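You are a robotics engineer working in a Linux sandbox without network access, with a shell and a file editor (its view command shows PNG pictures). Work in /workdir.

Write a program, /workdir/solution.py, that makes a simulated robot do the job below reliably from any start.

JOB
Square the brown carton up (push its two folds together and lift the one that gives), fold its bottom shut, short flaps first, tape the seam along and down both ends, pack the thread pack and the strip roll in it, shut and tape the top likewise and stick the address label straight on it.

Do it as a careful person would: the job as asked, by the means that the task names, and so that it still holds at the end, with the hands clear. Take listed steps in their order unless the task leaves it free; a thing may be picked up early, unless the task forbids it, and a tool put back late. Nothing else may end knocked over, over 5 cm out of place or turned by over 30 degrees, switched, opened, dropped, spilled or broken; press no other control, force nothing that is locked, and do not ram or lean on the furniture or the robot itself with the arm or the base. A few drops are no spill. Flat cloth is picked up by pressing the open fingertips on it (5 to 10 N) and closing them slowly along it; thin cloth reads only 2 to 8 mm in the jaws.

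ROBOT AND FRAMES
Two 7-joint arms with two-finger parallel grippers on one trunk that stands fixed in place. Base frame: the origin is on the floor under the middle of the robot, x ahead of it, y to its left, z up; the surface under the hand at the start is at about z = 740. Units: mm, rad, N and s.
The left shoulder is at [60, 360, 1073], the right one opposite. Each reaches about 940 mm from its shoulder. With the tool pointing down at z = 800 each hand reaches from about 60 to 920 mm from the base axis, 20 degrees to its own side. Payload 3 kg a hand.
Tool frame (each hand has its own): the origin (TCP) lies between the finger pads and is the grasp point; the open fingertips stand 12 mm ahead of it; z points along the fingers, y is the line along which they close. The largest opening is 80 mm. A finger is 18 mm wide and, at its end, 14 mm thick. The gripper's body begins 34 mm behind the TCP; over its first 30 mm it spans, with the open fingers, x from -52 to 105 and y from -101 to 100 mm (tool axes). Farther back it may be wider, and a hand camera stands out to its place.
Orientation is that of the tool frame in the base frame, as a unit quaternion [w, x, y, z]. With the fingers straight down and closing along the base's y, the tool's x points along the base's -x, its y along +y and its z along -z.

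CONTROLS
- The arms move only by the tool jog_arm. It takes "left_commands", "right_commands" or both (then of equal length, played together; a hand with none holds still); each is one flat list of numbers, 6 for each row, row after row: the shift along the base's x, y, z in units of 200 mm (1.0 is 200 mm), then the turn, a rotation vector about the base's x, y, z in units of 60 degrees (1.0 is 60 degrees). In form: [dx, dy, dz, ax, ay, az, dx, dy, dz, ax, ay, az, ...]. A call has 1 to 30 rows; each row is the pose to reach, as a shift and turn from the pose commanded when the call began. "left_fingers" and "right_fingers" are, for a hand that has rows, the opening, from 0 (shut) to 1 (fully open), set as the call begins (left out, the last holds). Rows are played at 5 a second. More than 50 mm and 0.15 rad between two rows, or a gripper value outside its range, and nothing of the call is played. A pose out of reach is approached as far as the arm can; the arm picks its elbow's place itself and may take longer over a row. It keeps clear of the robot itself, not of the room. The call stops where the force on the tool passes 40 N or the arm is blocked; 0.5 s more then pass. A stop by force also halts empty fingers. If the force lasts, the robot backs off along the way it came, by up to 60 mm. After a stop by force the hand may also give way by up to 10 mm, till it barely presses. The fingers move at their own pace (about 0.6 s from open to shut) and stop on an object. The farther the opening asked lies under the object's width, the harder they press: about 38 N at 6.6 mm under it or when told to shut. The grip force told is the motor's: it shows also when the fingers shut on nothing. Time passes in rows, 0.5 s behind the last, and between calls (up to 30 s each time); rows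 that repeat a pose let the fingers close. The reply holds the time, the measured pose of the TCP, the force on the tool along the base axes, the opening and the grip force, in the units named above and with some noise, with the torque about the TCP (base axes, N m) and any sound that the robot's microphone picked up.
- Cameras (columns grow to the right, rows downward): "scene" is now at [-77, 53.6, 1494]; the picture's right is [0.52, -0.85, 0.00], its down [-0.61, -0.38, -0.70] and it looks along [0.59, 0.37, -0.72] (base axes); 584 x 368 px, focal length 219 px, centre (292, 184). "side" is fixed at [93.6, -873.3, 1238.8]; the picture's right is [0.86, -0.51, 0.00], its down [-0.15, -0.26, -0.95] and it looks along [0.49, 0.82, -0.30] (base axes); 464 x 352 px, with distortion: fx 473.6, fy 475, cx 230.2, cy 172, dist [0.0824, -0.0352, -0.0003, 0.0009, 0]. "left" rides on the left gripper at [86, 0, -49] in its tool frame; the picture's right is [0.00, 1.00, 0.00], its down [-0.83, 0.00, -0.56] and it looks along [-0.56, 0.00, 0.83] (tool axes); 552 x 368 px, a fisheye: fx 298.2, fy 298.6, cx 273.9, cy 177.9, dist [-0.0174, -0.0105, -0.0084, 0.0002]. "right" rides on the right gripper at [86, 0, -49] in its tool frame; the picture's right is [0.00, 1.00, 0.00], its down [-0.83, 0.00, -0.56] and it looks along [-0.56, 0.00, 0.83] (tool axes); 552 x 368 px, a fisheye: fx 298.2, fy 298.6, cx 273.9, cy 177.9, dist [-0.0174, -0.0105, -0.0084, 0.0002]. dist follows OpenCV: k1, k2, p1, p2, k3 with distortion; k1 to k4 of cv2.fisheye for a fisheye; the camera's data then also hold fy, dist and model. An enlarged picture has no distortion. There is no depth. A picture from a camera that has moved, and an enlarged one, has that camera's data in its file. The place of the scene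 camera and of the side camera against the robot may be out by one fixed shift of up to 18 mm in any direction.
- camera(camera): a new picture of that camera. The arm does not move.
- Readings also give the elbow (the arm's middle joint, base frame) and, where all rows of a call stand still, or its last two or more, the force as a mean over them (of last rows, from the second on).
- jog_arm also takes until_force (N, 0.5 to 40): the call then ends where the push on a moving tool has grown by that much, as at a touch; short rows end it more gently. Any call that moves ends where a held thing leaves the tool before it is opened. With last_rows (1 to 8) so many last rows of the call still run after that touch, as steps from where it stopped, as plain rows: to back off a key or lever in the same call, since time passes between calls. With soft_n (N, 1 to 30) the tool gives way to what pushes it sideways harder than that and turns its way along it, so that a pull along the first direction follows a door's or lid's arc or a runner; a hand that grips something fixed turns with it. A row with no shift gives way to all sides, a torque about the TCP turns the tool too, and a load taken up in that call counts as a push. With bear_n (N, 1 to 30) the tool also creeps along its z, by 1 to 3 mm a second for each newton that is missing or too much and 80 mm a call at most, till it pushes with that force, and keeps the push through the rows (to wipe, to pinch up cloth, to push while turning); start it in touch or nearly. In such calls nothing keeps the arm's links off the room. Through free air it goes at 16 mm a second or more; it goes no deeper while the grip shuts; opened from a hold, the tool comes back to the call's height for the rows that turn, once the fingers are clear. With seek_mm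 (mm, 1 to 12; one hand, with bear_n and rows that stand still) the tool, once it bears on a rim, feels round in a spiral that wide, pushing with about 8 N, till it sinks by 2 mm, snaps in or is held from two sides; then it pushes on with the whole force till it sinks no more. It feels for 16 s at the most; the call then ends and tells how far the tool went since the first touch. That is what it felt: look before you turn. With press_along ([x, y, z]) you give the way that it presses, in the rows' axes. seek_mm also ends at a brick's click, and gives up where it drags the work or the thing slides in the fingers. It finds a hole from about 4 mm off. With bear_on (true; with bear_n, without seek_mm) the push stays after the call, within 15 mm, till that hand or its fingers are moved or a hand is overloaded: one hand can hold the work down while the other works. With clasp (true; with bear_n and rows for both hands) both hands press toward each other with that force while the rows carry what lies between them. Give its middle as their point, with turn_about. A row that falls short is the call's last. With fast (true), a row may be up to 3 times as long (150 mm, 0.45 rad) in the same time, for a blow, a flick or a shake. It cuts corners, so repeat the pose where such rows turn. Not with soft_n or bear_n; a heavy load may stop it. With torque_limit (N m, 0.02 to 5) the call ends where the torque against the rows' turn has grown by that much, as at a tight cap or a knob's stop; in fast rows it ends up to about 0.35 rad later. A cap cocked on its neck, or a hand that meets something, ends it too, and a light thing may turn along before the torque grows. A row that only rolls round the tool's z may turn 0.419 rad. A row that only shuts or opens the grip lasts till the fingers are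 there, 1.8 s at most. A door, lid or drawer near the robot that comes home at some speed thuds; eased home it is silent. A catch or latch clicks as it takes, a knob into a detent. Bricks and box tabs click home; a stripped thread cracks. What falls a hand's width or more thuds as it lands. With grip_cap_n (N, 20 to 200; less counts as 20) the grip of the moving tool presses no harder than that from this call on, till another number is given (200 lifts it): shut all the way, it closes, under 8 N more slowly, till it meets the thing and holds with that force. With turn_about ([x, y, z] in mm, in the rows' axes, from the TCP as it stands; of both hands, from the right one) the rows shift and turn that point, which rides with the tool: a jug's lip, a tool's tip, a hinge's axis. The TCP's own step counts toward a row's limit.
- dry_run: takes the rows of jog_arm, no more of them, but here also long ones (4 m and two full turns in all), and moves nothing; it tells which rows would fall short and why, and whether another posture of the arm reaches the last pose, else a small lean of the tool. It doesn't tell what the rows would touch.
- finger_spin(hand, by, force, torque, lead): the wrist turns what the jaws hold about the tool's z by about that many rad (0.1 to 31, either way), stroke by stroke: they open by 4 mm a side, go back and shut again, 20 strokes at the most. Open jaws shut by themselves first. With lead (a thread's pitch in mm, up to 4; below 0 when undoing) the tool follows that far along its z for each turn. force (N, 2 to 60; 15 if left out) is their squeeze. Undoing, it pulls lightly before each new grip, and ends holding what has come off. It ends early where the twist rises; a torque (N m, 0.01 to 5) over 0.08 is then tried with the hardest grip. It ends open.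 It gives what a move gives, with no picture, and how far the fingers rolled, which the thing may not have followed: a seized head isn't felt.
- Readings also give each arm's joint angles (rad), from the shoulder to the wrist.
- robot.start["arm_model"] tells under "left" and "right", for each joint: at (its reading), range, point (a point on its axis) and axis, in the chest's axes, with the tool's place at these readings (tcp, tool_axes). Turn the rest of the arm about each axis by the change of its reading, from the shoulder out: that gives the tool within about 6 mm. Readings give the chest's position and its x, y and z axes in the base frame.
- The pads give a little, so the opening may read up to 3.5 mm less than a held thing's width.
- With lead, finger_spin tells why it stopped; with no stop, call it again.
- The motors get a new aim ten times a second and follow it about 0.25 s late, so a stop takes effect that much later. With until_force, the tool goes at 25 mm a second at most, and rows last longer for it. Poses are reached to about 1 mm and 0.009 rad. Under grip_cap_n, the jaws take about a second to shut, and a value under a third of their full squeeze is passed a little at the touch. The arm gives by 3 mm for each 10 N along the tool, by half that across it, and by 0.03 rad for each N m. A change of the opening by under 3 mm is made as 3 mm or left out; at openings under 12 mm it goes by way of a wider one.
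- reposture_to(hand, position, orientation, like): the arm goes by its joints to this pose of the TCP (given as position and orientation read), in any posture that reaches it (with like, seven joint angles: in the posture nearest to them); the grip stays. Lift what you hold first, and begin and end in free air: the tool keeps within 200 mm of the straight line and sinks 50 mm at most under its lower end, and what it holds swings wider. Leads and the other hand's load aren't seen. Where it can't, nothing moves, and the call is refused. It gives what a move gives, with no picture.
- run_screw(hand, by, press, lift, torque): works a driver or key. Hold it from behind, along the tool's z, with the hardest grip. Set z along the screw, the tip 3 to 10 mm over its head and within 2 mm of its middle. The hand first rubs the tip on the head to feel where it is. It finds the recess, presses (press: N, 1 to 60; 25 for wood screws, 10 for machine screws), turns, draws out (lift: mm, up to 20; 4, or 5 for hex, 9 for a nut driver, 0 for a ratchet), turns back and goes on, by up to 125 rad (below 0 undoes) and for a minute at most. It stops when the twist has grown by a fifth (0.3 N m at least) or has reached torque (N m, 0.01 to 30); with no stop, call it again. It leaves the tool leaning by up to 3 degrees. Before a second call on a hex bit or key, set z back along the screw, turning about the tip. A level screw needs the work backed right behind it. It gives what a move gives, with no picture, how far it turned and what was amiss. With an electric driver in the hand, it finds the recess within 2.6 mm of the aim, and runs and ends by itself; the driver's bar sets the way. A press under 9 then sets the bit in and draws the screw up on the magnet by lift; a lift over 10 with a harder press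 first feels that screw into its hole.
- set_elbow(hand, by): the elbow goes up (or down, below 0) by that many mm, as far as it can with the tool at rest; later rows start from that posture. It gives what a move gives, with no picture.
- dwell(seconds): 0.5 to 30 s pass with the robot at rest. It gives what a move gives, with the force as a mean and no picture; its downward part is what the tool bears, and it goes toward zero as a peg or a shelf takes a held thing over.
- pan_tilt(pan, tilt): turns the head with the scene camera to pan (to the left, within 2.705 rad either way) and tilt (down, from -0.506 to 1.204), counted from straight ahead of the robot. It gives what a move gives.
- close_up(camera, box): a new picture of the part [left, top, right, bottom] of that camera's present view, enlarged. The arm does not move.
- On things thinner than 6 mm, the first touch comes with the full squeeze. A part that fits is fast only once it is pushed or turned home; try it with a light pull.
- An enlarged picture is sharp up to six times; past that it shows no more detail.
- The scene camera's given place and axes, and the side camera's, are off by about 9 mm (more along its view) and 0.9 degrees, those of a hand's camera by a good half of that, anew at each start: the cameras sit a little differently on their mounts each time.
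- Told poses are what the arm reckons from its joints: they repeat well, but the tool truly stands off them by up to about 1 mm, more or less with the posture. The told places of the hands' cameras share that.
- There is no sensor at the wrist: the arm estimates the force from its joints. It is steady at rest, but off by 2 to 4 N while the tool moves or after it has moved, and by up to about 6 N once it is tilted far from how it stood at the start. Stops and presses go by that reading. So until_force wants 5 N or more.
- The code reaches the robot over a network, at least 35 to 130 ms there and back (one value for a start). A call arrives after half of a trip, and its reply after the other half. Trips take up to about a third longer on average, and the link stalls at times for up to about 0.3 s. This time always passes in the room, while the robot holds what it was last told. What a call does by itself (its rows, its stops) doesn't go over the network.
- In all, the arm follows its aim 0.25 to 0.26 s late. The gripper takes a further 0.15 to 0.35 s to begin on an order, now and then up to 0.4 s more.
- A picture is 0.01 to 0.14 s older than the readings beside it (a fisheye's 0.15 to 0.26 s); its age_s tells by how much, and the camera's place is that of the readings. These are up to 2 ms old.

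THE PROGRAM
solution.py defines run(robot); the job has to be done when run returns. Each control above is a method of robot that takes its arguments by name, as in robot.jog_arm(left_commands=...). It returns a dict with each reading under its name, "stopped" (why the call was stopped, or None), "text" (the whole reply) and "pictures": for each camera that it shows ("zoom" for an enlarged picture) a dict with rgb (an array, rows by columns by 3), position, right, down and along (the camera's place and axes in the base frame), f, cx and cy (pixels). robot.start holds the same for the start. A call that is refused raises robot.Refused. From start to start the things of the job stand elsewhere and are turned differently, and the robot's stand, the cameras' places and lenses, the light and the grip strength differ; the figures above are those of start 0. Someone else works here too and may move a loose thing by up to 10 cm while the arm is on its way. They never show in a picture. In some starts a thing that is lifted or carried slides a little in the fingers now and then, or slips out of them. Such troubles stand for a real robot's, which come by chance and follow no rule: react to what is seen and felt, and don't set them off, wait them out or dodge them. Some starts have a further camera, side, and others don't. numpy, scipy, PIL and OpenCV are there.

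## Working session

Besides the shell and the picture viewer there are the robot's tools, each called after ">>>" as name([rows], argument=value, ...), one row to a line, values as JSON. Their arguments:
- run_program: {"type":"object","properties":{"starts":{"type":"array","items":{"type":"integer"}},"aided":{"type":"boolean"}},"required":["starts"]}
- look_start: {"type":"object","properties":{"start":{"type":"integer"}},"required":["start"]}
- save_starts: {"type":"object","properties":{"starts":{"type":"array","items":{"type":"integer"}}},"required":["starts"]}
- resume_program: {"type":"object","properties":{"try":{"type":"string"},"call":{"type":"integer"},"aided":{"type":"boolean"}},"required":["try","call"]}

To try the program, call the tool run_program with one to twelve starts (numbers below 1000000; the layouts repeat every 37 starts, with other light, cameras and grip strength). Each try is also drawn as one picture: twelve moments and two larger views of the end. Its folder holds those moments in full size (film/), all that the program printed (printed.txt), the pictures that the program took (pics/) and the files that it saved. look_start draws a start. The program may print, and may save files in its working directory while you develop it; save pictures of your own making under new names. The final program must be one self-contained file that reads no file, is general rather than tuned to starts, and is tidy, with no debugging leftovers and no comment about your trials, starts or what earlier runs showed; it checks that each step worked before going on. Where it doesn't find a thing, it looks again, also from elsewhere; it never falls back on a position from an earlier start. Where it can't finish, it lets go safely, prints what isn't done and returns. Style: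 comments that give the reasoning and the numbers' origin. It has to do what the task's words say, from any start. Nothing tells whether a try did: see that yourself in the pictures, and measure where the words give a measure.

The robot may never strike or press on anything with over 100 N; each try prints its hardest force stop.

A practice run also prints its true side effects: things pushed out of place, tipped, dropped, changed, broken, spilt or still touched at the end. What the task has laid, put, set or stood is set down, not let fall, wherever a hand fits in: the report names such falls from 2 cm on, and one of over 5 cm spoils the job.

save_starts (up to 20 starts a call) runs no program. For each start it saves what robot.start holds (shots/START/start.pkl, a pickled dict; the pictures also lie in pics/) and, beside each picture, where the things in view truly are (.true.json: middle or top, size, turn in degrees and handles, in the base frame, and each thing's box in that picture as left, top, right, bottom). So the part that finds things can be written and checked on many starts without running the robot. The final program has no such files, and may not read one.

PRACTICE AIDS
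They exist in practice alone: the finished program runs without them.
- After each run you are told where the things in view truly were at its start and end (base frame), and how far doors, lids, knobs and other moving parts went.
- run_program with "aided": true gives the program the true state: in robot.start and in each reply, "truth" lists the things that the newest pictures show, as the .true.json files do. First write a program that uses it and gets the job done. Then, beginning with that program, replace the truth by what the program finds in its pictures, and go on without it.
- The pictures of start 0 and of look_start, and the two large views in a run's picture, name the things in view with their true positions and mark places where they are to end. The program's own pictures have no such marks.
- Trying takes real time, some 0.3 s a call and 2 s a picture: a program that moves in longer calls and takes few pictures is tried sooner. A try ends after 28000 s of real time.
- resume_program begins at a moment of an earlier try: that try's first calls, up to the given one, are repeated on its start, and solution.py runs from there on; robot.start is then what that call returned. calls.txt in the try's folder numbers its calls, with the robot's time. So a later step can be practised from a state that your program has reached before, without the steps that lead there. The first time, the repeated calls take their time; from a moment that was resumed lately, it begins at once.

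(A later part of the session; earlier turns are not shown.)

```bash
cd /workdir; ls; ls dev; cat dev/lib0.py; cat dev/steps.py
```

```text
dev
pics
runs
shots
solution.py
start0
__pycache__
cam.py
film.sh
fitnull.py
kin.py
last.sh
layouts.py
lib0.py
m.png
m2.png
mont.py
srch.py
steps.py
summ.py
t1.py
t2.py
t3.py
t4.py
t5.py
import numpy as np, cv2, kin
from scipy.spatial.transform import Rotation as Rot, Slerp
np.set_printoptions(precision=1,suppress=True,linewidth=160)
def A(*x): return np.array(x if len(x)>1 else x[0],float)
def unit(v): v=np.asarray(v,float); return v/np.linalg.norm(v)
def q2R(q): return Rot.from_quat([q[1],q[2],q[3],q[0]]).as_matrix()
def R2q(R): x,y,z,w=Rot.from_matrix(R).as_quat(); return [w,x,y,z]
def rot(ax,deg): return Rot.from_rotvec(unit(ax)*np.radians(deg)).as_matrix()
X,Y,Z=np.eye(3)
DOWN=np.array([[-1,0,0],[0,1,0],[0,0,-1.]]).T
def down(yaw=0): return rot(Z,yaw)@DOWN
def frame(z,y):
    z=unit(z); y=unit(np.asarray(y,float)-z*np.dot(y,z)); return np.column_stack([np.cross(y,z),y,z])
CAMP=A(86,0,-49); CAMR=np.column_stack([A(0,1,0),unit([-.827,0,-.562]),unit([-.562,0,.827])])
def campose(eye,target,right):
    al=unit(A(target)-A(eye)); r=unit(A(right)-al*np.dot(right,al)); Rc=np.column_stack([r,np.cross(al,r),al])
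    R=Rc@CAMR.T; return A(eye)-R@CAMP,R
HULL=np.array([[x,y,z] for x in(-31,31) for y in(-101,101) for z in(-36,-100)]+[[-52,y,z] for y in(-20,20) for z in(-36,-80)]+[[105,y,z] for y in(-15,15) for z in(-45,-70)]+[[80,y,-36] for y in(-15,15)],float)
class Rig:
    def __init__(s,robot):
        s.robot=robot; s.r=robot.start; s.cmd={}; s.n=0
        for h in('left','right'): s.sync(h)
    def pose(s,h): return A(s.r[h+'_position']),q2R(s.r[h+'_orientation'])
    def sync(s,h): s.cmd[h]=s.pose(h)
    def force(s,h): return A(s.r[h+'_force'])
    def call(s,name,**k):
        s.r={**s.r,**getattr(s.robot,name)(**k)}; s.n+=1
        import json
        with open('log.jsonl','a') as f: f.write(json.dumps({'n':s.n,'name':name,'args':k,'r':{a:b for a,b in s.r.items() if a not in('pictures',)}},default=lambda o:np.asarray(o).tolist())+'\n')
        return s.r
    def move(s,left=None,right=None,step=40,turn=0.14,lf=None,rf=None,hold=0,log=True,**k):
        ways={h:(w if isinstance(w,list) else [w]) for h,w in(('left',left),('right',right)) if w is not None}
        n=max(len(w) for w in ways.values())
        cur={h:s.cmd[h] for h in ways}; rows={h:[] for h in ways}
        for i in range(n):
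            nxt={}
            for h,w in ways.items():
                p,R=w[min(i,len(w)-1)]
                nxt[h]=(cur[h][0] if p is None else A(p),cur[h][1] if R is None else R)
            rv={h:Rot.from_matrix(nxt[h][1]@cur[h][1].T).as_rotvec() for h in ways}
            m=max(1,*[int(np.ceil(max(np.linalg.norm(nxt[h][0]-cur[h][0])/step,np.linalg.norm(rv[h])/turn)-1e-6)) for h in ways])
            for j in range(1,m+1):
                for h in ways: rows[h].append((cur[h][0]+(nxt[h][0]-cur[h][0])*j/m,Rot.from_rotvec(rv[h]*j/m).as_matrix()@cur[h][1]))
            cur=nxt
        for h in ways: rows[h]+=[rows[h][-1]]*hold
        for h in ways:
            for p,R in rows[h]:
                zz=(HULL@R.T+p)[:,2].min()
                if zz<741: raise RuntimeError('hull under the table %s %s %.1f'%(h,p,zz))
        N=len(next(iter(rows.values()))); a=0
        while a<N:
            nc=int(np.ceil((N-a)/30)); per=int(np.ceil((N-a)/nc))
            if 'left' in ways:
                for attempt in range(2):
                    q=A(s.r['left_joint angles']); ok=0
                    for p,R in rows['left'][a:a+per]:
                        q=kin.ik('left',q,p,R)
                        if kin.fk('left',q)[2][2:4,1].max()>395: break
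                        ok+=1
                    if ok>=min(per,2) or attempt: break
                    s.call('set_elbow',hand='left',by=150); print('  elbow',s.r['left_elbow'],s.r['left_joint angles'],s.extra())
                per=max(ok,1)
            kw=dict(k)
            for h in ways:
                p0,R0=s.cmd[h]
                kw[h+'_commands']=[float(v) for p,R in rows[h][a:a+per] for v in(*((p-p0)/200),*(Rot.from_matrix(R@R0.T).as_rotvec()/(np.pi/3)))]
            if lf is not None: kw['left_fingers']=lf/80
            if rf is not None: kw['right_fingers']=rf/80
            s.call('jog_arm',**kw)
            for h in ways: s.cmd[h]=rows[h][a:a+per][-1]
            if 'out of reach' in s.r['text']: raise RuntimeError(s.extra())
            if s.r['stopped']:
                for h in ways: s.sync(h)
                break
            a+=per
        for h in ways:
            e=s.pose(h)[0]-s.cmd[h][0]
            if log: print('#%d'%s.n,'%.1f'%s.r['clock'],h[0],s.pose(h)[0],'err',e,'F',s.force(h),'op',s.r[h+'_opening'],'ey',s.r[h+'_elbow'][1], s.extra() if h==list(ways)[-1] else '')
            if np.linalg.norm(e)>12 or 'bear_n' in k or 'soft_n' in k: s.sync(h)
        return s.r['stopped']
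    def extra(s):
        keep=[l for l in s.r['text'].split('\n') if not l.startswith(('clock','left_','right_','chest','head pan','left joints','right joints'))]
        return ' | '.join(k.replace('the force on the tool changed by as much as was asked','TOUCH').split('; the commanded')[0] for k in keep if not k.startswith(('stops so far','hardest')))[:200]
    def pic(s,c): return s.call('camera',camera=c)['pictures'][c]
    def zoom(s,c,box): return s.call('close_up',camera=c,box=[int(b) for b in box])['pictures']['zoom']
    def truth(s): return {t['name']:t for t in s.r.get('truth',[])}
def tr(g,cam='scene',names=()):
    g.pic(cam); T=g.truth(); o=[]
    c=T.get('brown carton')
    if c: o.append('C %s yaw %s tilt %s'%(c['centre'],c['yaw'],c['tilt']))
    o.append(' '.join('%s:%d'%(''.join(w[0] for w in n.split()[2:]),t['now']) for n,t in sorted(T.items()) if 'now' in t))
    for n in names:
        if n in T: o.append('%s %s'%(n,{k:v for k,v in T[n].items() if k in('centre','yaw','tilt','handles','size')}))
    print('   TRUTH',' | '.join(o)); return T
from cam import project
def zat(g,cam,P,half,p=None):
    p=p or g.pic(cam); u,v=project(p,P); H,W=p['rgb'].shape[:2]
    u=np.clip(u,half,W-1-half); v=np.clip(v,half,H-1-half)
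    return g.zoom(cam,[u-half,v-half,u+half,v+half])
def repost(g,h,pose,like=None):
    k=dict(hand=h,position=[float(x) for x in pose[0]],orientation=[float(x) for x in R2q(pose[1])])
    if like is not None: k['like']=[float(x) for x in like]
    g.call('reposture_to',**k); g.cmd[h]=pose
    print('#%d'%g.n,'repost',h,g.pose(h)[0],g.r[h+'_joint angles'],g.r[h+'_elbow'],g.extra())
def gunpose(roller,T,psi):
    a=-Z*np.cos(np.radians(psi))-T*np.sin(np.radians(psi)); c=np.cross(-Z,-T); b=np.cross(c,a)
    return roller-184*a+37.5*b, np.column_stack([-a,b,-c])
from lib0 import *
sin=lambda a:np.sin(np.radians(a)); cos=lambda a:np.cos(np.radians(a))
class Fail(Exception): pass
def must(st):
    if st: raise Fail(st)
def ang(g):
    T=tr(g); return T
class Sq:
    def __init__(s,g,c2): s.g=g; s.c=A(c2)
    def W(s,a,u,h): return A(s.c[0],s.c[1]+170-140*(1-cos(min(a,90)))-u,743.5+h)
    def L(s,a,pre,lift,t=None):
        t=np.interp(a,[15,45],[0,25]) if t is None else t
        zz=A(sin(t),-cos(t)); mx=A(cos(t),sin(t)); h=-2.5+12*cos(t)+9*sin(t)
        tip=A(0,h)+9*mx+12*zz
        u=-tip[0]-3.5*sin(a)+(0 if tip[1]>0 else -np.tan(np.radians(t))*tip[1])
        u=min(u,(A(-sin(a),cos(a))@(A(0,h)+50*mx-45*zz)-3.5)/sin(a))
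        return s.W(a,u+pre,h+lift),rot(X,-t)@down(-90)
    def P(s,a,pre,lift):
        return s.W(a,200+140*cos(a)+3.5*sin(a)+9-pre,140*sin(a)-3.5*cos(a)+4+lift),down(90)
    def V(s,a,pre,gap,w=50):
        t=np.interp(a,[100,125],[15,0]); t0=15
        zt=A(-sin(t),-cos(t)); yt=A(-cos(t),sin(t))
        # the top fingertip keeps its place on the back wall from 90 degrees on
        b=min(a,90); y0=A(-cos(t0),sin(t0)); hl=140*sin(b)+3.5+gap; hr=hl-w*sin(t0)
        Q=A(200+140*cos(b)+3.5*sin(b),140*sin(b)-3.5*cos(b))
        ur=max(Q[0]+(Q[1]-hr)*-np.tan(np.radians(t0)), 200+(3.5+hr*cos(b))/sin(b))
        tip=A(ur-pre,hr)+w*y0+140*A(cos(a)-cos(b),sin(a)-sin(b))
        p=tip-w/2*yt-12*zt
        return s.W(a,*p),rot(X,t)@down(0)
    def open(s):
        g=s.g; c2=s.c; zt=752.5; RL=down(-90); RR=down(90)
        g.move(left=(c2+200*Y+Z*800,RL),right=(c2-200*Y+Z*800,RR),lf=50,rf=50,log=False)
        g.move(left=(c2+200*Y+Z*760,RL),right=(c2-200*Y+Z*760,RR),step=15,log=False)
        must(g.move(left=[(c2+200*Y+Z*zt,RL),(c2+168.5*Y+Z*zt,RL)],right=[(c2-200*Y+Z*zt,RR),(c2-168.5*Y+Z*zt,RR)],step=4,hold=2))
        must(g.move(right=(c2-168.5*Y+Z*(zt+15),RR),step=3,hold=1,log=False))
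        pre=lambda a:np.interp(a,[8,14,22,45,90],[9,6.5,3.5,2,1.5]); lift=lambda a:np.interp(a,[8,16],[0,4])
        aa=[10,12,14,16,19,22,26,30,35,40,45,50,55,60,65,70,75,80,85,90]
        must(g.move(right=[s.P(a,pre(a),lift(a)) for a in aa],left=[s.L(a,pre(a),lift(a)) for a in aa],hold=1)); tr(g)
        aa=[80,70,60,50,45,35]; pre=lambda a:np.interp(a,[35,50,80],[-4,0,1])
        must(g.move(right=[s.P(a,pre(a),3) for a in aa],left=[s.L(a,pre(a),3,25) for a in aa])); tr(g)
    def over(s,top=150,hold=0):
        g=s.g; a0=35
        p=g.cmd['right'][0]; v=s.V(a0,-32,0)
        g.move(right=[(p+A(0,-10,70),None),(v[0]+Z*55,v[1])],log=False)
        must(g.move(right=v,left=s.L(a0,-2,1.5,25),step=10,log=False)); tr(g)
        pre=lambda a:np.interp(a,[22,45,90,100],[3,2,1.5,0]); gap=lambda a:np.interp(a,[35,42,75,90,105,125],[0,2,1,-6,-5,-1])
        must(g.move(right=s.V(35,2.5,0),left=s.L(35,2.5,1.5,25),step=6)); tr(g)
        aa=[40,45,50,55,60,65,70,75,80,85,89,93]
        must(g.move(right=[s.V(a,pre(a),gap(a)) for a in aa],left=[s.L(a,pre(a),1.5,25) for a in aa],step=14,hold=1)); tr(g)
        pl=g.cmd['left'][0]
        g.move(left=(pl+A(0,12,0),None),step=3); tr(g)
        g.move(left=[(pl+A(0,30,5),None),(pl+A(0,60,170),None),((500,250,1000),down(-90))],log=False); tr(g)
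        must(g.move(right=[s.V(a,pre(a),gap(a)) for a in np.arange(95,top+1,5)],step=13,hold=1)); tr(g)
        if hold: g.call('dwell',seconds=hold)
        must(g.move(right=[s.V(a,pre(a),np.interp(a,[95,125],[2,-1])) for a in np.arange(top-5,94,-5)],step=13,hold=1)); tr(g)
        g.move(right=(g.cmd['right'][0]+A(0,-30,50),None),step=15,log=False); tr(g)

def hands(C,Rc,at,pitch,sq,beta=70,half=103.5):
    """C centre of the tube; Rc its turn since the clasp; at: contact offset (x,z) at the clasp"""
    out={}
    for h,sg in(('left',1),('right',-1)):
        R=rot(Y,pitch)@rot(X,-sg*beta)@down(90*sg)
        p=A(at[0],sg*(half-sq),at[1])-R@A(9,0,12)
        out[h]=(C+Rc@p,Rc@R)
    return out
def go(g,seq,**k):
    return g.move(left=[s['left'] for s in seq],right=[s['right'] for s in seq],**k)
def roll(g,C0,C1,at,pitch,yaw0=0,yaw1=0,turn=90,top=893,sq=8,beta=80,like=None,op=70,half=103.5):
    C0=A(C0); C1=A(C1); R0=rot(Z,yaw0); R1=rot(Z,yaw1)@rot(Y,turn)
    H=lambda C,R,s:hands(C,R,at,pitch,s,beta,half)
    if like is not None:
        P=H(C0+Z*110,R0,-60)
        for h in('right','left'): repost(g,h,P[h],like)
    go(g,[H(C0+Z*110,R0,-35)],lf=op,rf=op,log=False)
    must(go(g,[H(C0,R0,-20)],step=25,log=False))
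    must(go(g,[H(C0,R0,sq)],step=4,hold=2))
    seq=[H(C0+Z*10,R0,sq),H(A(C0[0],C0[1],top),R0,sq)]
    for f in np.linspace(0,1,7)[1:]:
        C=C0+(C1-C0)*f; C[2]=top
        seq.append(H(C,rot(Z,yaw0+(yaw1-yaw0)*f)@rot(Y,turn*f),sq))
    must(go(g,seq+[H(C1+Z*10,R1,sq)],step=12,turn=.09,log=False)); tr(g)
    must(go(g,[H(C1,R1,sq)],step=4,hold=1)); tr(g)
    go(g,[H(C1,R1,-8)],step=4,log=False)
    go(g,[H(C1,R1,-35)],step=30,log=False); tr(g)
def pairF(C,y,z,beta,cam=1):
    o={}
    for h,sg in(('left',1),('right',-1)):
        R=rot(X,-sg*beta)@down(90*sg*cam); o[h]=(C+A(0,sg*y,z)-R@A(0,0,12),R)
    return o
def pairV(C,y,z):
    """inner finger's inner-face corner at y, z from the rim's centre; hands open 80"""
    return {h:(C+A(0,sg*(y+40),z+12),down(0)) for h,sg in(('left',1),('right',-1))}
def gp(roller,psi,T=-X):
    a=-Z*cos(psi)-T*sin(psi); c=np.cross(Z,T); b=np.cross(c,a)
    return A(roller)-178*a+37.5*b, np.column_stack([-a,b,-c])
def getgun(g):
    for i in range(3):
        T=tr(g,'side',names=['red tape gun']); t=T['red tape gun']; yaw=t['yaw']; a=rot(Z,yaw)@X
        G=A(*t['handles'][0][:2],770)+56*a
        if i==0:
            g.move(right=(A(520,-330,1000),None),log=False)
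            repost(g,'right',(G+Z*150,down(yaw)),[0,0,0,2.3,0,1,0.6])
        g.move(right=(G+Z*50,down(yaw)),rf=50,log=False)
        g.move(right=(G,down(yaw)),step=12,log=False)
        g.move(right=(None,None),rf=0,hold=4)
        st=g.move(right=[(G+Z*20,None),(G+A(0,0,300),None)],step=25)
        if not st and g.r['right_opening']>15: return G,yaw
        print(g.r['text'][-600:])
    raise Fail('gun')
def gpf(roller,psi,n,f,T=-X):
    """pose to command so that the roller stands at `roller` while the carton pushes it with f along n"""
    p,R=gp(roller,psi,T); F=f*unit(n); tau=np.cross(A(roller)-p,F)/1000
    return p-0.22*F, Rot.from_rotvec(-0.03*tau).as_matrix()@R
def rol(g):
    p,R=g.pose('right'); r=p+R@A(-178,-37.5,0); print('     roller',r,'psi %.1f'%np.degrees(np.arctan2(-R[0,0],R[2,0])),'tau',g.r['right_torque']); return r
class Tape:
    def __init__(s,g,cx,cy,zt): s.g=g; s.cx,s.cy,s.zt=cx,cy,zt; s.L=178.; s.heard=''
    def nominal(s,t):
        """t: (phi, run). phi -90 far wall, 0 top, 90 near wall"""
        phi,run=t; n=A(-sin(phi),0,cos(phi))
        if phi==0: return A(s.cx-run,s.cy,s.zt+12),n
        c=A(s.cx-np.sign(phi)*99.5,s.cy,s.zt-4.5)
        return c+16*n-Z*run,n
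    def pose(s,t,psi,f):
        P,n=s.nominal(t); p,R=gp(P,psi); p=p+R[:,0]*(s.L-178); F=f*n
        return p-0.3*F, Rot.from_rotvec(-0.04*np.cross(P-p,F)/1000).as_matrix()@R
    def resid(s,t):
        p,R=s.g.pose('right'); P,n=s.nominal(t); return n@(p+R@A(-s.L,-37.5,0)-P)
    def go(s,*ws,step=5):
        st=s.g.move(right=[s.pose(*w) for w in ws],step=step,turn=.05,hold=1,log=False); r=s.resid(ws[-1][0]); g=s.g
        print('#%d'%g.n,ws[-1],'res %.1f'%r,'cx %.1f L %.1f'%(s.cx,s.L),'F',g.force('right'),'tau',g.r['right_torque'][1],'op',g.r['right_opening'],g.extra())
        must(st); return r
class Tape:
    def __init__(s,g,cx,cy,zt): s.g=g; s.cx,s.cy,s.zt=cx,cy,zt; s.L=178.
    def pose(s,u,h,psi,phi=0,f=0):
        """u along x from centre, h above top: the roller's centre"""
        P=A(s.cx+u,s.cy,s.zt+h); p,R=gp(P,psi); p=p+R[:,0]*(s.L-178); F=f*A(-sin(phi),0,cos(phi))
        return p-0.3*F, Rot.from_rotvec(-0.04*np.cross(P-p,F)/1000).as_matrix()@R
    def at(s):
        p,R=s.g.pose('right'); r=p+R@A(-s.L,-37.5,0); return r[0]-s.cx,r[2]-s.zt
    def go(s,*ws,step=5):
        st=s.g.move(right=[s.pose(*w) for w in ws],step=step,turn=.05,hold=1,log=False); g=s.g; u,h=s.at()
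        print('#%d'%g.n,A(ws[-1]),'at %.1f %.1f'%(u,h),'cx %.1f L %.1f'%(s.cx,s.L),'F',g.force('right'),'tau',g.r['right_torque'][1],'op',g.r['right_opening'],g.extra())
        must(st); return u-ws[-1][0],h-ws[-1][1]
def spread_tip(b,beta=45,r=50):
    """fingertip (outward, up) from the hinge that bends a long flap outward by b"""
    u=A(sin(beta),cos(beta)); w=A(cos(beta),-sin(beta)); d=A(sin(b),cos(b)); n=A(-cos(b),sin(b))
    if b<beta: return 70*d+1.75*n-np.interp(b,[0,beta],[13,70-r])*u-9*w
    return r*d+(1.75+9*abs(cos(b-beta)))*n
def fold_tip(a,beta=70,r=50):
    """fingertip (outward, up) from the hinge that holds a long flap at a (0 up, 90 shut) from outside"""
    u=A(sin(beta),cos(beta)); w=A(cos(beta),-sin(beta)); d=A(-sin(a),cos(a)); n=A(cos(a),sin(a))
    if a<-beta: return 70*d+1.75*n-(70-r)*u+9*w
    return r*d+(1.75+9*abs(cos(a+beta)))*n
def side(C,yz,beta): return pairF(C,71.75+yz[0],yz[1],beta)
def ends(C,x,z):
    """straddling hands at the two ends along x; left far, right near"""
    return {'left':(C+A(x+40,0,z+12),down(-90)),'right':(C+A(-x-40,0,z+12),down(-90))}
def lab(heading,theta,gamma=0,cam=1):
    """fingers close square to a strip that runs along heading and dips by theta; cam=1: camera on the left"""
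    d=rot(Z,heading)@rot(Y,theta)@X; up=rot(Z,heading)@rot(Y,theta)@Z
    return frame(rot(up,gamma)@d,cam*up)
```

```bash
cd /workdir; cat dev/kin.py; cat dev/cam.py; cat dev/last.sh; cat dev/mont.py; cat dev/layouts.py; nproc; free -g
```

```text
import numpy as np, pickle
from scipy.spatial.transform import Rotation as Rot
ST=pickle.load(open('/workdir/shots/0/start.pkl','rb')); MODEL=ST['arm_model']; CH=np.array([0,0,1073.1])
def rodr(a,t):
    K=np.array([[0,-a[2],a[1]],[a[2],0,-a[0]],[-a[1],a[0],0]]); return np.eye(3)+np.sin(t)*K+(1-np.cos(t))*K@K
def fk(h,q):
    m=MODEL[h]; R=np.eye(3); t=CH.copy(); pts=[];axs=[]
    for i in range(7):
        a=np.array(m['axis'][i]); a=a/np.linalg.norm(a); p=np.array(m['point'][i])
        pts.append(R@p+t); axs.append(R@a)
        Ri=rodr(a,q[i]-m['at'][i]); t=R@(p-Ri@p)+t; R=R@Ri
    return R@np.array(m['tcp'])+t, R@np.array(m['tool_axes']).T, np.array(pts),np.array(axs)
if __name__=='__main__':
    np.set_printoptions(precision=2,suppress=True)
    for h,q in(('left',[-0.675, 0.609, 0.984, 2.569, 0.248, 0.101, -1.653]),('right',[-0.831, 0.559, 1.011, 2.601, 0.428, 0.183, -1.904]),('left',[0]*7),('right',[0]*7)):
        p,R,pts,ax=fk(h,q); print(h,p,'\n',R,'\n',np.hstack([pts,ax]))
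LO={h:np.array(MODEL[h]['range'])[:,0] for h in('left','right')}; HI={h:np.array(MODEL[h]['range'])[:,1] for h in('left','right')}
def jac(h,q):
    p,R,pts,ax=fk(h,q); return p,R,np.vstack([np.cross(ax,p-pts).T/1000,ax.T]),pts
def ik(h,q,p1,R1,it=6,W=None):
    q=np.array(q,float); W=np.ones(7) if W is None else W
    for _ in range(it):
        p,R,J,_=jac(h,q); e=np.r_[(p1-p)/1000,Rot.from_matrix(R1@R.T).as_rotvec()]
        if np.abs(e).max()<2e-4: break
        JW=J*W; dq=JW.T@np.linalg.solve(JW@J.T+1e-4*np.eye(6),e); q=np.clip(q+dq,LO[h],HI[h])
    return q
def null(h,q):
    J=jac(h,q)[2]; return np.linalg.svd(J)[2][-1]
def solve_all(h,p,R,n=40,seed=0):
    rng=np.random.default_rng(seed); out=[]
    for _ in range(n):
        q=rng.uniform(LO[h],HI[h])*[.5,.6,.5,1,1,1,1]
        for it in range(60):
            p0,R0,J,_=jac(h,q); e=np.r_[(p-p0)/1000,Rot.from_matrix(R@R0.T).as_rotvec()]
            if np.abs(e).max()<3e-4: out.append(q); break
            dq=J.T@np.linalg.solve(J@J.T+1e-3*np.eye(6),e); dq*=min(1,.5/np.abs(dq).max()); q=np.clip(q+dq,LO[h],HI[h])
    return out
def margin(h,q): return np.minimum(q-LO[h],HI[h]-q).min()
def follow(h,q,poses):
    qs=[];err=0
    for p,R in poses:
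        q=ik(h,q,p,R,it=10); p0,R0,_,_=fk(h,q); err=max(err,np.linalg.norm(p-p0),100*np.linalg.norm(Rot.from_matrix(R@R0.T).as_rotvec())); qs.append(q)
    return np.array(qs),err
def dense(poses,step=30,turn=.12):
    out=[poses[0]]
    for p,R in poses[1:]:
        p0,R0=out[-1]; rv=Rot.from_matrix(R@R0.T).as_rotvec(); m=max(1,int(np.ceil(max(np.linalg.norm(p-p0)/step,np.linalg.norm(rv)/turn))))
        out+=[(p0+(p-p0)*j/m,Rot.from_rotvec(rv*j/m).as_matrix()@R0) for j in range(1,m+1)]
    return out
def best(h,poses,n=40,top=3,ymax=395):
    P=dense(poses); res=[]
    for q in solve_all(h,*P[0],n=n):
        qs,err=follow(h,q,P); pts=np.array([fk(h,x)[2] for x in qs])
        if err<2 and (h=='right' or pts[:,2:4,1].max()<ymax): res.append((min(margin(h,x) for x in qs),qs[0],qs[-1],pts[0,3],pts[-1,3],np.abs(np.diff(qs,axis=0)).max() if len(qs)>1 else 0))
    res.sort(key=lambda r:-r[0]); return res[:top]
import numpy as np, cv2, json
from PIL import Image
def load(path):
    d=json.load(open(path[:-4]+'.json'))
    p={k:(np.array(v,float) if isinstance(v,list) else v) for k,v in d.items()}
    p['rgb']=np.array(Image.open(path).convert('RGB')); return p
def project(p,P):
    d=np.asarray(P,float)-p['position']; x,y,z=d@p['right'],d@p['down'],d@p['along']
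    fy=p.get('fy',p['f']); m=p.get('model')
    if m=='fisheye':
        r=np.hypot(x,y)+1e-9; t=np.arctan2(r,z); k=p['dist']; t2=t*t
        s=t*(1+t2*(k[0]+t2*(k[1]+t2*(k[2]+t2*k[3]))))/r; a,b=x*s,y*s
        a=np.where(t>1.3,1e3,a)
    else:
        z=np.maximum(z,1e-3); a,b=x/z,y/z
        if m:
            k=p['dist']; r2=a*a+b*b; s=1+r2*(k[0]+r2*(k[1]+r2*k[4]))
            a,b=a*s+2*k[2]*a*b+k[3]*(r2+2*a*a),b*s+k[2]*(r2+2*b*b)+2*k[3]*a*b
    return np.stack([p['cx']+p['f']*a,p['cy']+fy*b],-1)
def ray(p,uv):
    uv=np.asarray(uv,float); a=(uv[...,0]-p['cx'])/p['f']; b=(uv[...,1]-p['cy'])/p.get('fy',p['f'])
    if p.get('model')=='fisheye':
        td=np.hypot(a,b)+1e-9; t=td.copy(); k=p['dist']
        for _ in range(8): t2=t*t; t=td/(1+t2*(k[0]+t2*(k[1]+t2*(k[2]+t2*k[3]))))
        a,b,c=a*np.sin(t)/td,b*np.sin(t)/td,np.cos(t)
    else: c=np.ones_like(a)
    d=a[...,None]*p['right']+b[...,None]*p['down']+c[...,None]*p['along']
    return d/np.linalg.norm(d,axis=-1,keepdims=True)
def onz(p,uv,z):
    d=ray(p,uv); return p['position']+d*((z-p['position'][2])/d[...,2:3])
def topview(p,z,x0,x1,y0,y1,res):
    xs=np.arange(x1,x0,-res); ys=np.arange(y1,y0,-res)
    P=np.stack([*np.meshgrid(xs,ys,indexing='ij'),np.full((len(xs),len(ys)),z)],-1)
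    uv=project(p,P).astype(np.float32)
    return cv2.remap(p['rgb'],uv[...,0],uv[...,1],cv2.INTER_LINEAR)
cd /workdir; R=$(ls -d runs/* | tail -1); echo $R; head -n ${2:-0} $R/printed.txt | cut -c1-220; python3 dev/mont.py dev/m.png ${1:-4} ${3:-1} $R/pics/*_zoom.png
import sys,glob
from PIL import Image, ImageDraw
# usage: mont.py out cols scale files...
out,cols,sc=sys.argv[1],int(sys.argv[2]),float(sys.argv[3]); fs=sys.argv[4:]
ims=[Image.open(f).convert('RGB') for f in fs]
ims=[im.resize((int(im.width*sc),int(im.height*sc)),Image.LANCZOS) for im in ims]
w=max(i.width for i in ims); h=max(i.height for i in ims)
M=Image.new('RGB',(w*cols,h*((len(ims)+cols-1)//cols)))
for i,im in enumerate(ims):
    ImageDraw.Draw(im).text((3,3),fs[i].split('/')[-1][:-4],fill=(255,255,0))
    M.paste(im,((i%cols)*w,(i//cols)*h))
M.save(out)
import json,glob,numpy as np,cv2
def things(s):
    T={}
    for f in glob.glob(f'/workdir/shots/{s}/pics/*.true.json'):
        for t in json.load(open(f))['things']: T[t['name']]=t
    return T
if __name__=='__main__':
    S=0.2; W,H=240,190
    M=np.full((H*7,W*6,3),255,np.uint8)
    for s in range(37):
        T=things(s); im=np.full((H,W,3),235,np.uint8)
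        px=lambda p:(int((600-p[1])*S),int((1120-p[0])*S))
        for x in(400,600,800): cv2.line(im,px((x,600)),px((x,-600)),(210,210,210))
        for y in(-200,0,200): cv2.line(im,px((200,y)),px((1100,y)),(210,210,210))
        def rect(c,yaw,a0,a1,b0,b1,col):
            r=np.radians(yaw); u=np.array([np.cos(r),np.sin(r)]); v=np.array([-u[1],u[0]]); c=np.array(c[:2])
            cv2.fillPoly(im,[np.array([px(c+a*u+b*v) for a,b in((a0,b0),(a1,b0),(a1,b1),(a0,b1))])],col)
        if 'brown carton' in T:
            t=T['brown carton']; rect(t['centre'],t['yaw'],-100,240,-115,115,(90,130,170)); rect(t['centre'],t['yaw'],-100,40,-115,-45,(60,90,130))
        else: print(s,list(T))
        for n,col in(('thread pack',(160,40,140)),('strip roll',(0,120,255))):
            if n in T: t=T[n]; a,b=t['size'][:2]; rect(t['centre'],t['yaw'],-a/2,a/2,-b/2,b/2,col)
        if 'label feeder' in T: t=T['label feeder']; a,b=t['size'][:2]; rect(t['centre'],t['yaw'],-a/2,a/2,-b/2,b/2,(90,50,20))
        if 'address label' in T: t=T['address label']; a,b=t['size'][:2]; rect(t['centre'],t['yaw'],-a/2,a/2,-b/2,b/2,(255,255,255))
        if 'carton leaflet' in T: t=T['carton leaflet']; a,b=t['size'][:2]; rect(t['centre'],t['yaw'],-a/2,a/2,-b/2,b/2,(150,150,150))
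        if 'red tape gun' in T:
            t=T['red tape gun']; rect(t['centre'],t['yaw'],-153,-20,-27,-5,(0,0,200)); rect(t['centre'],t['yaw'],-20,153,-62,62,(0,80,200))
        cv2.putText(im,str(s),(3,14),0,.5,(0,0,0)); cv2.rectangle(im,(0,0),(W-1,H-1),(0,0,0))
        M[s//6*H:s//6*H+H,s%6*W:s%6*W+W]=im
    cv2.imwrite('/workdir/dev/m.png',M)
2
               total        used        free      shared  buff/cache   available
Mem:               3           0           3           0           0           3
Swap:              0           0           0
```

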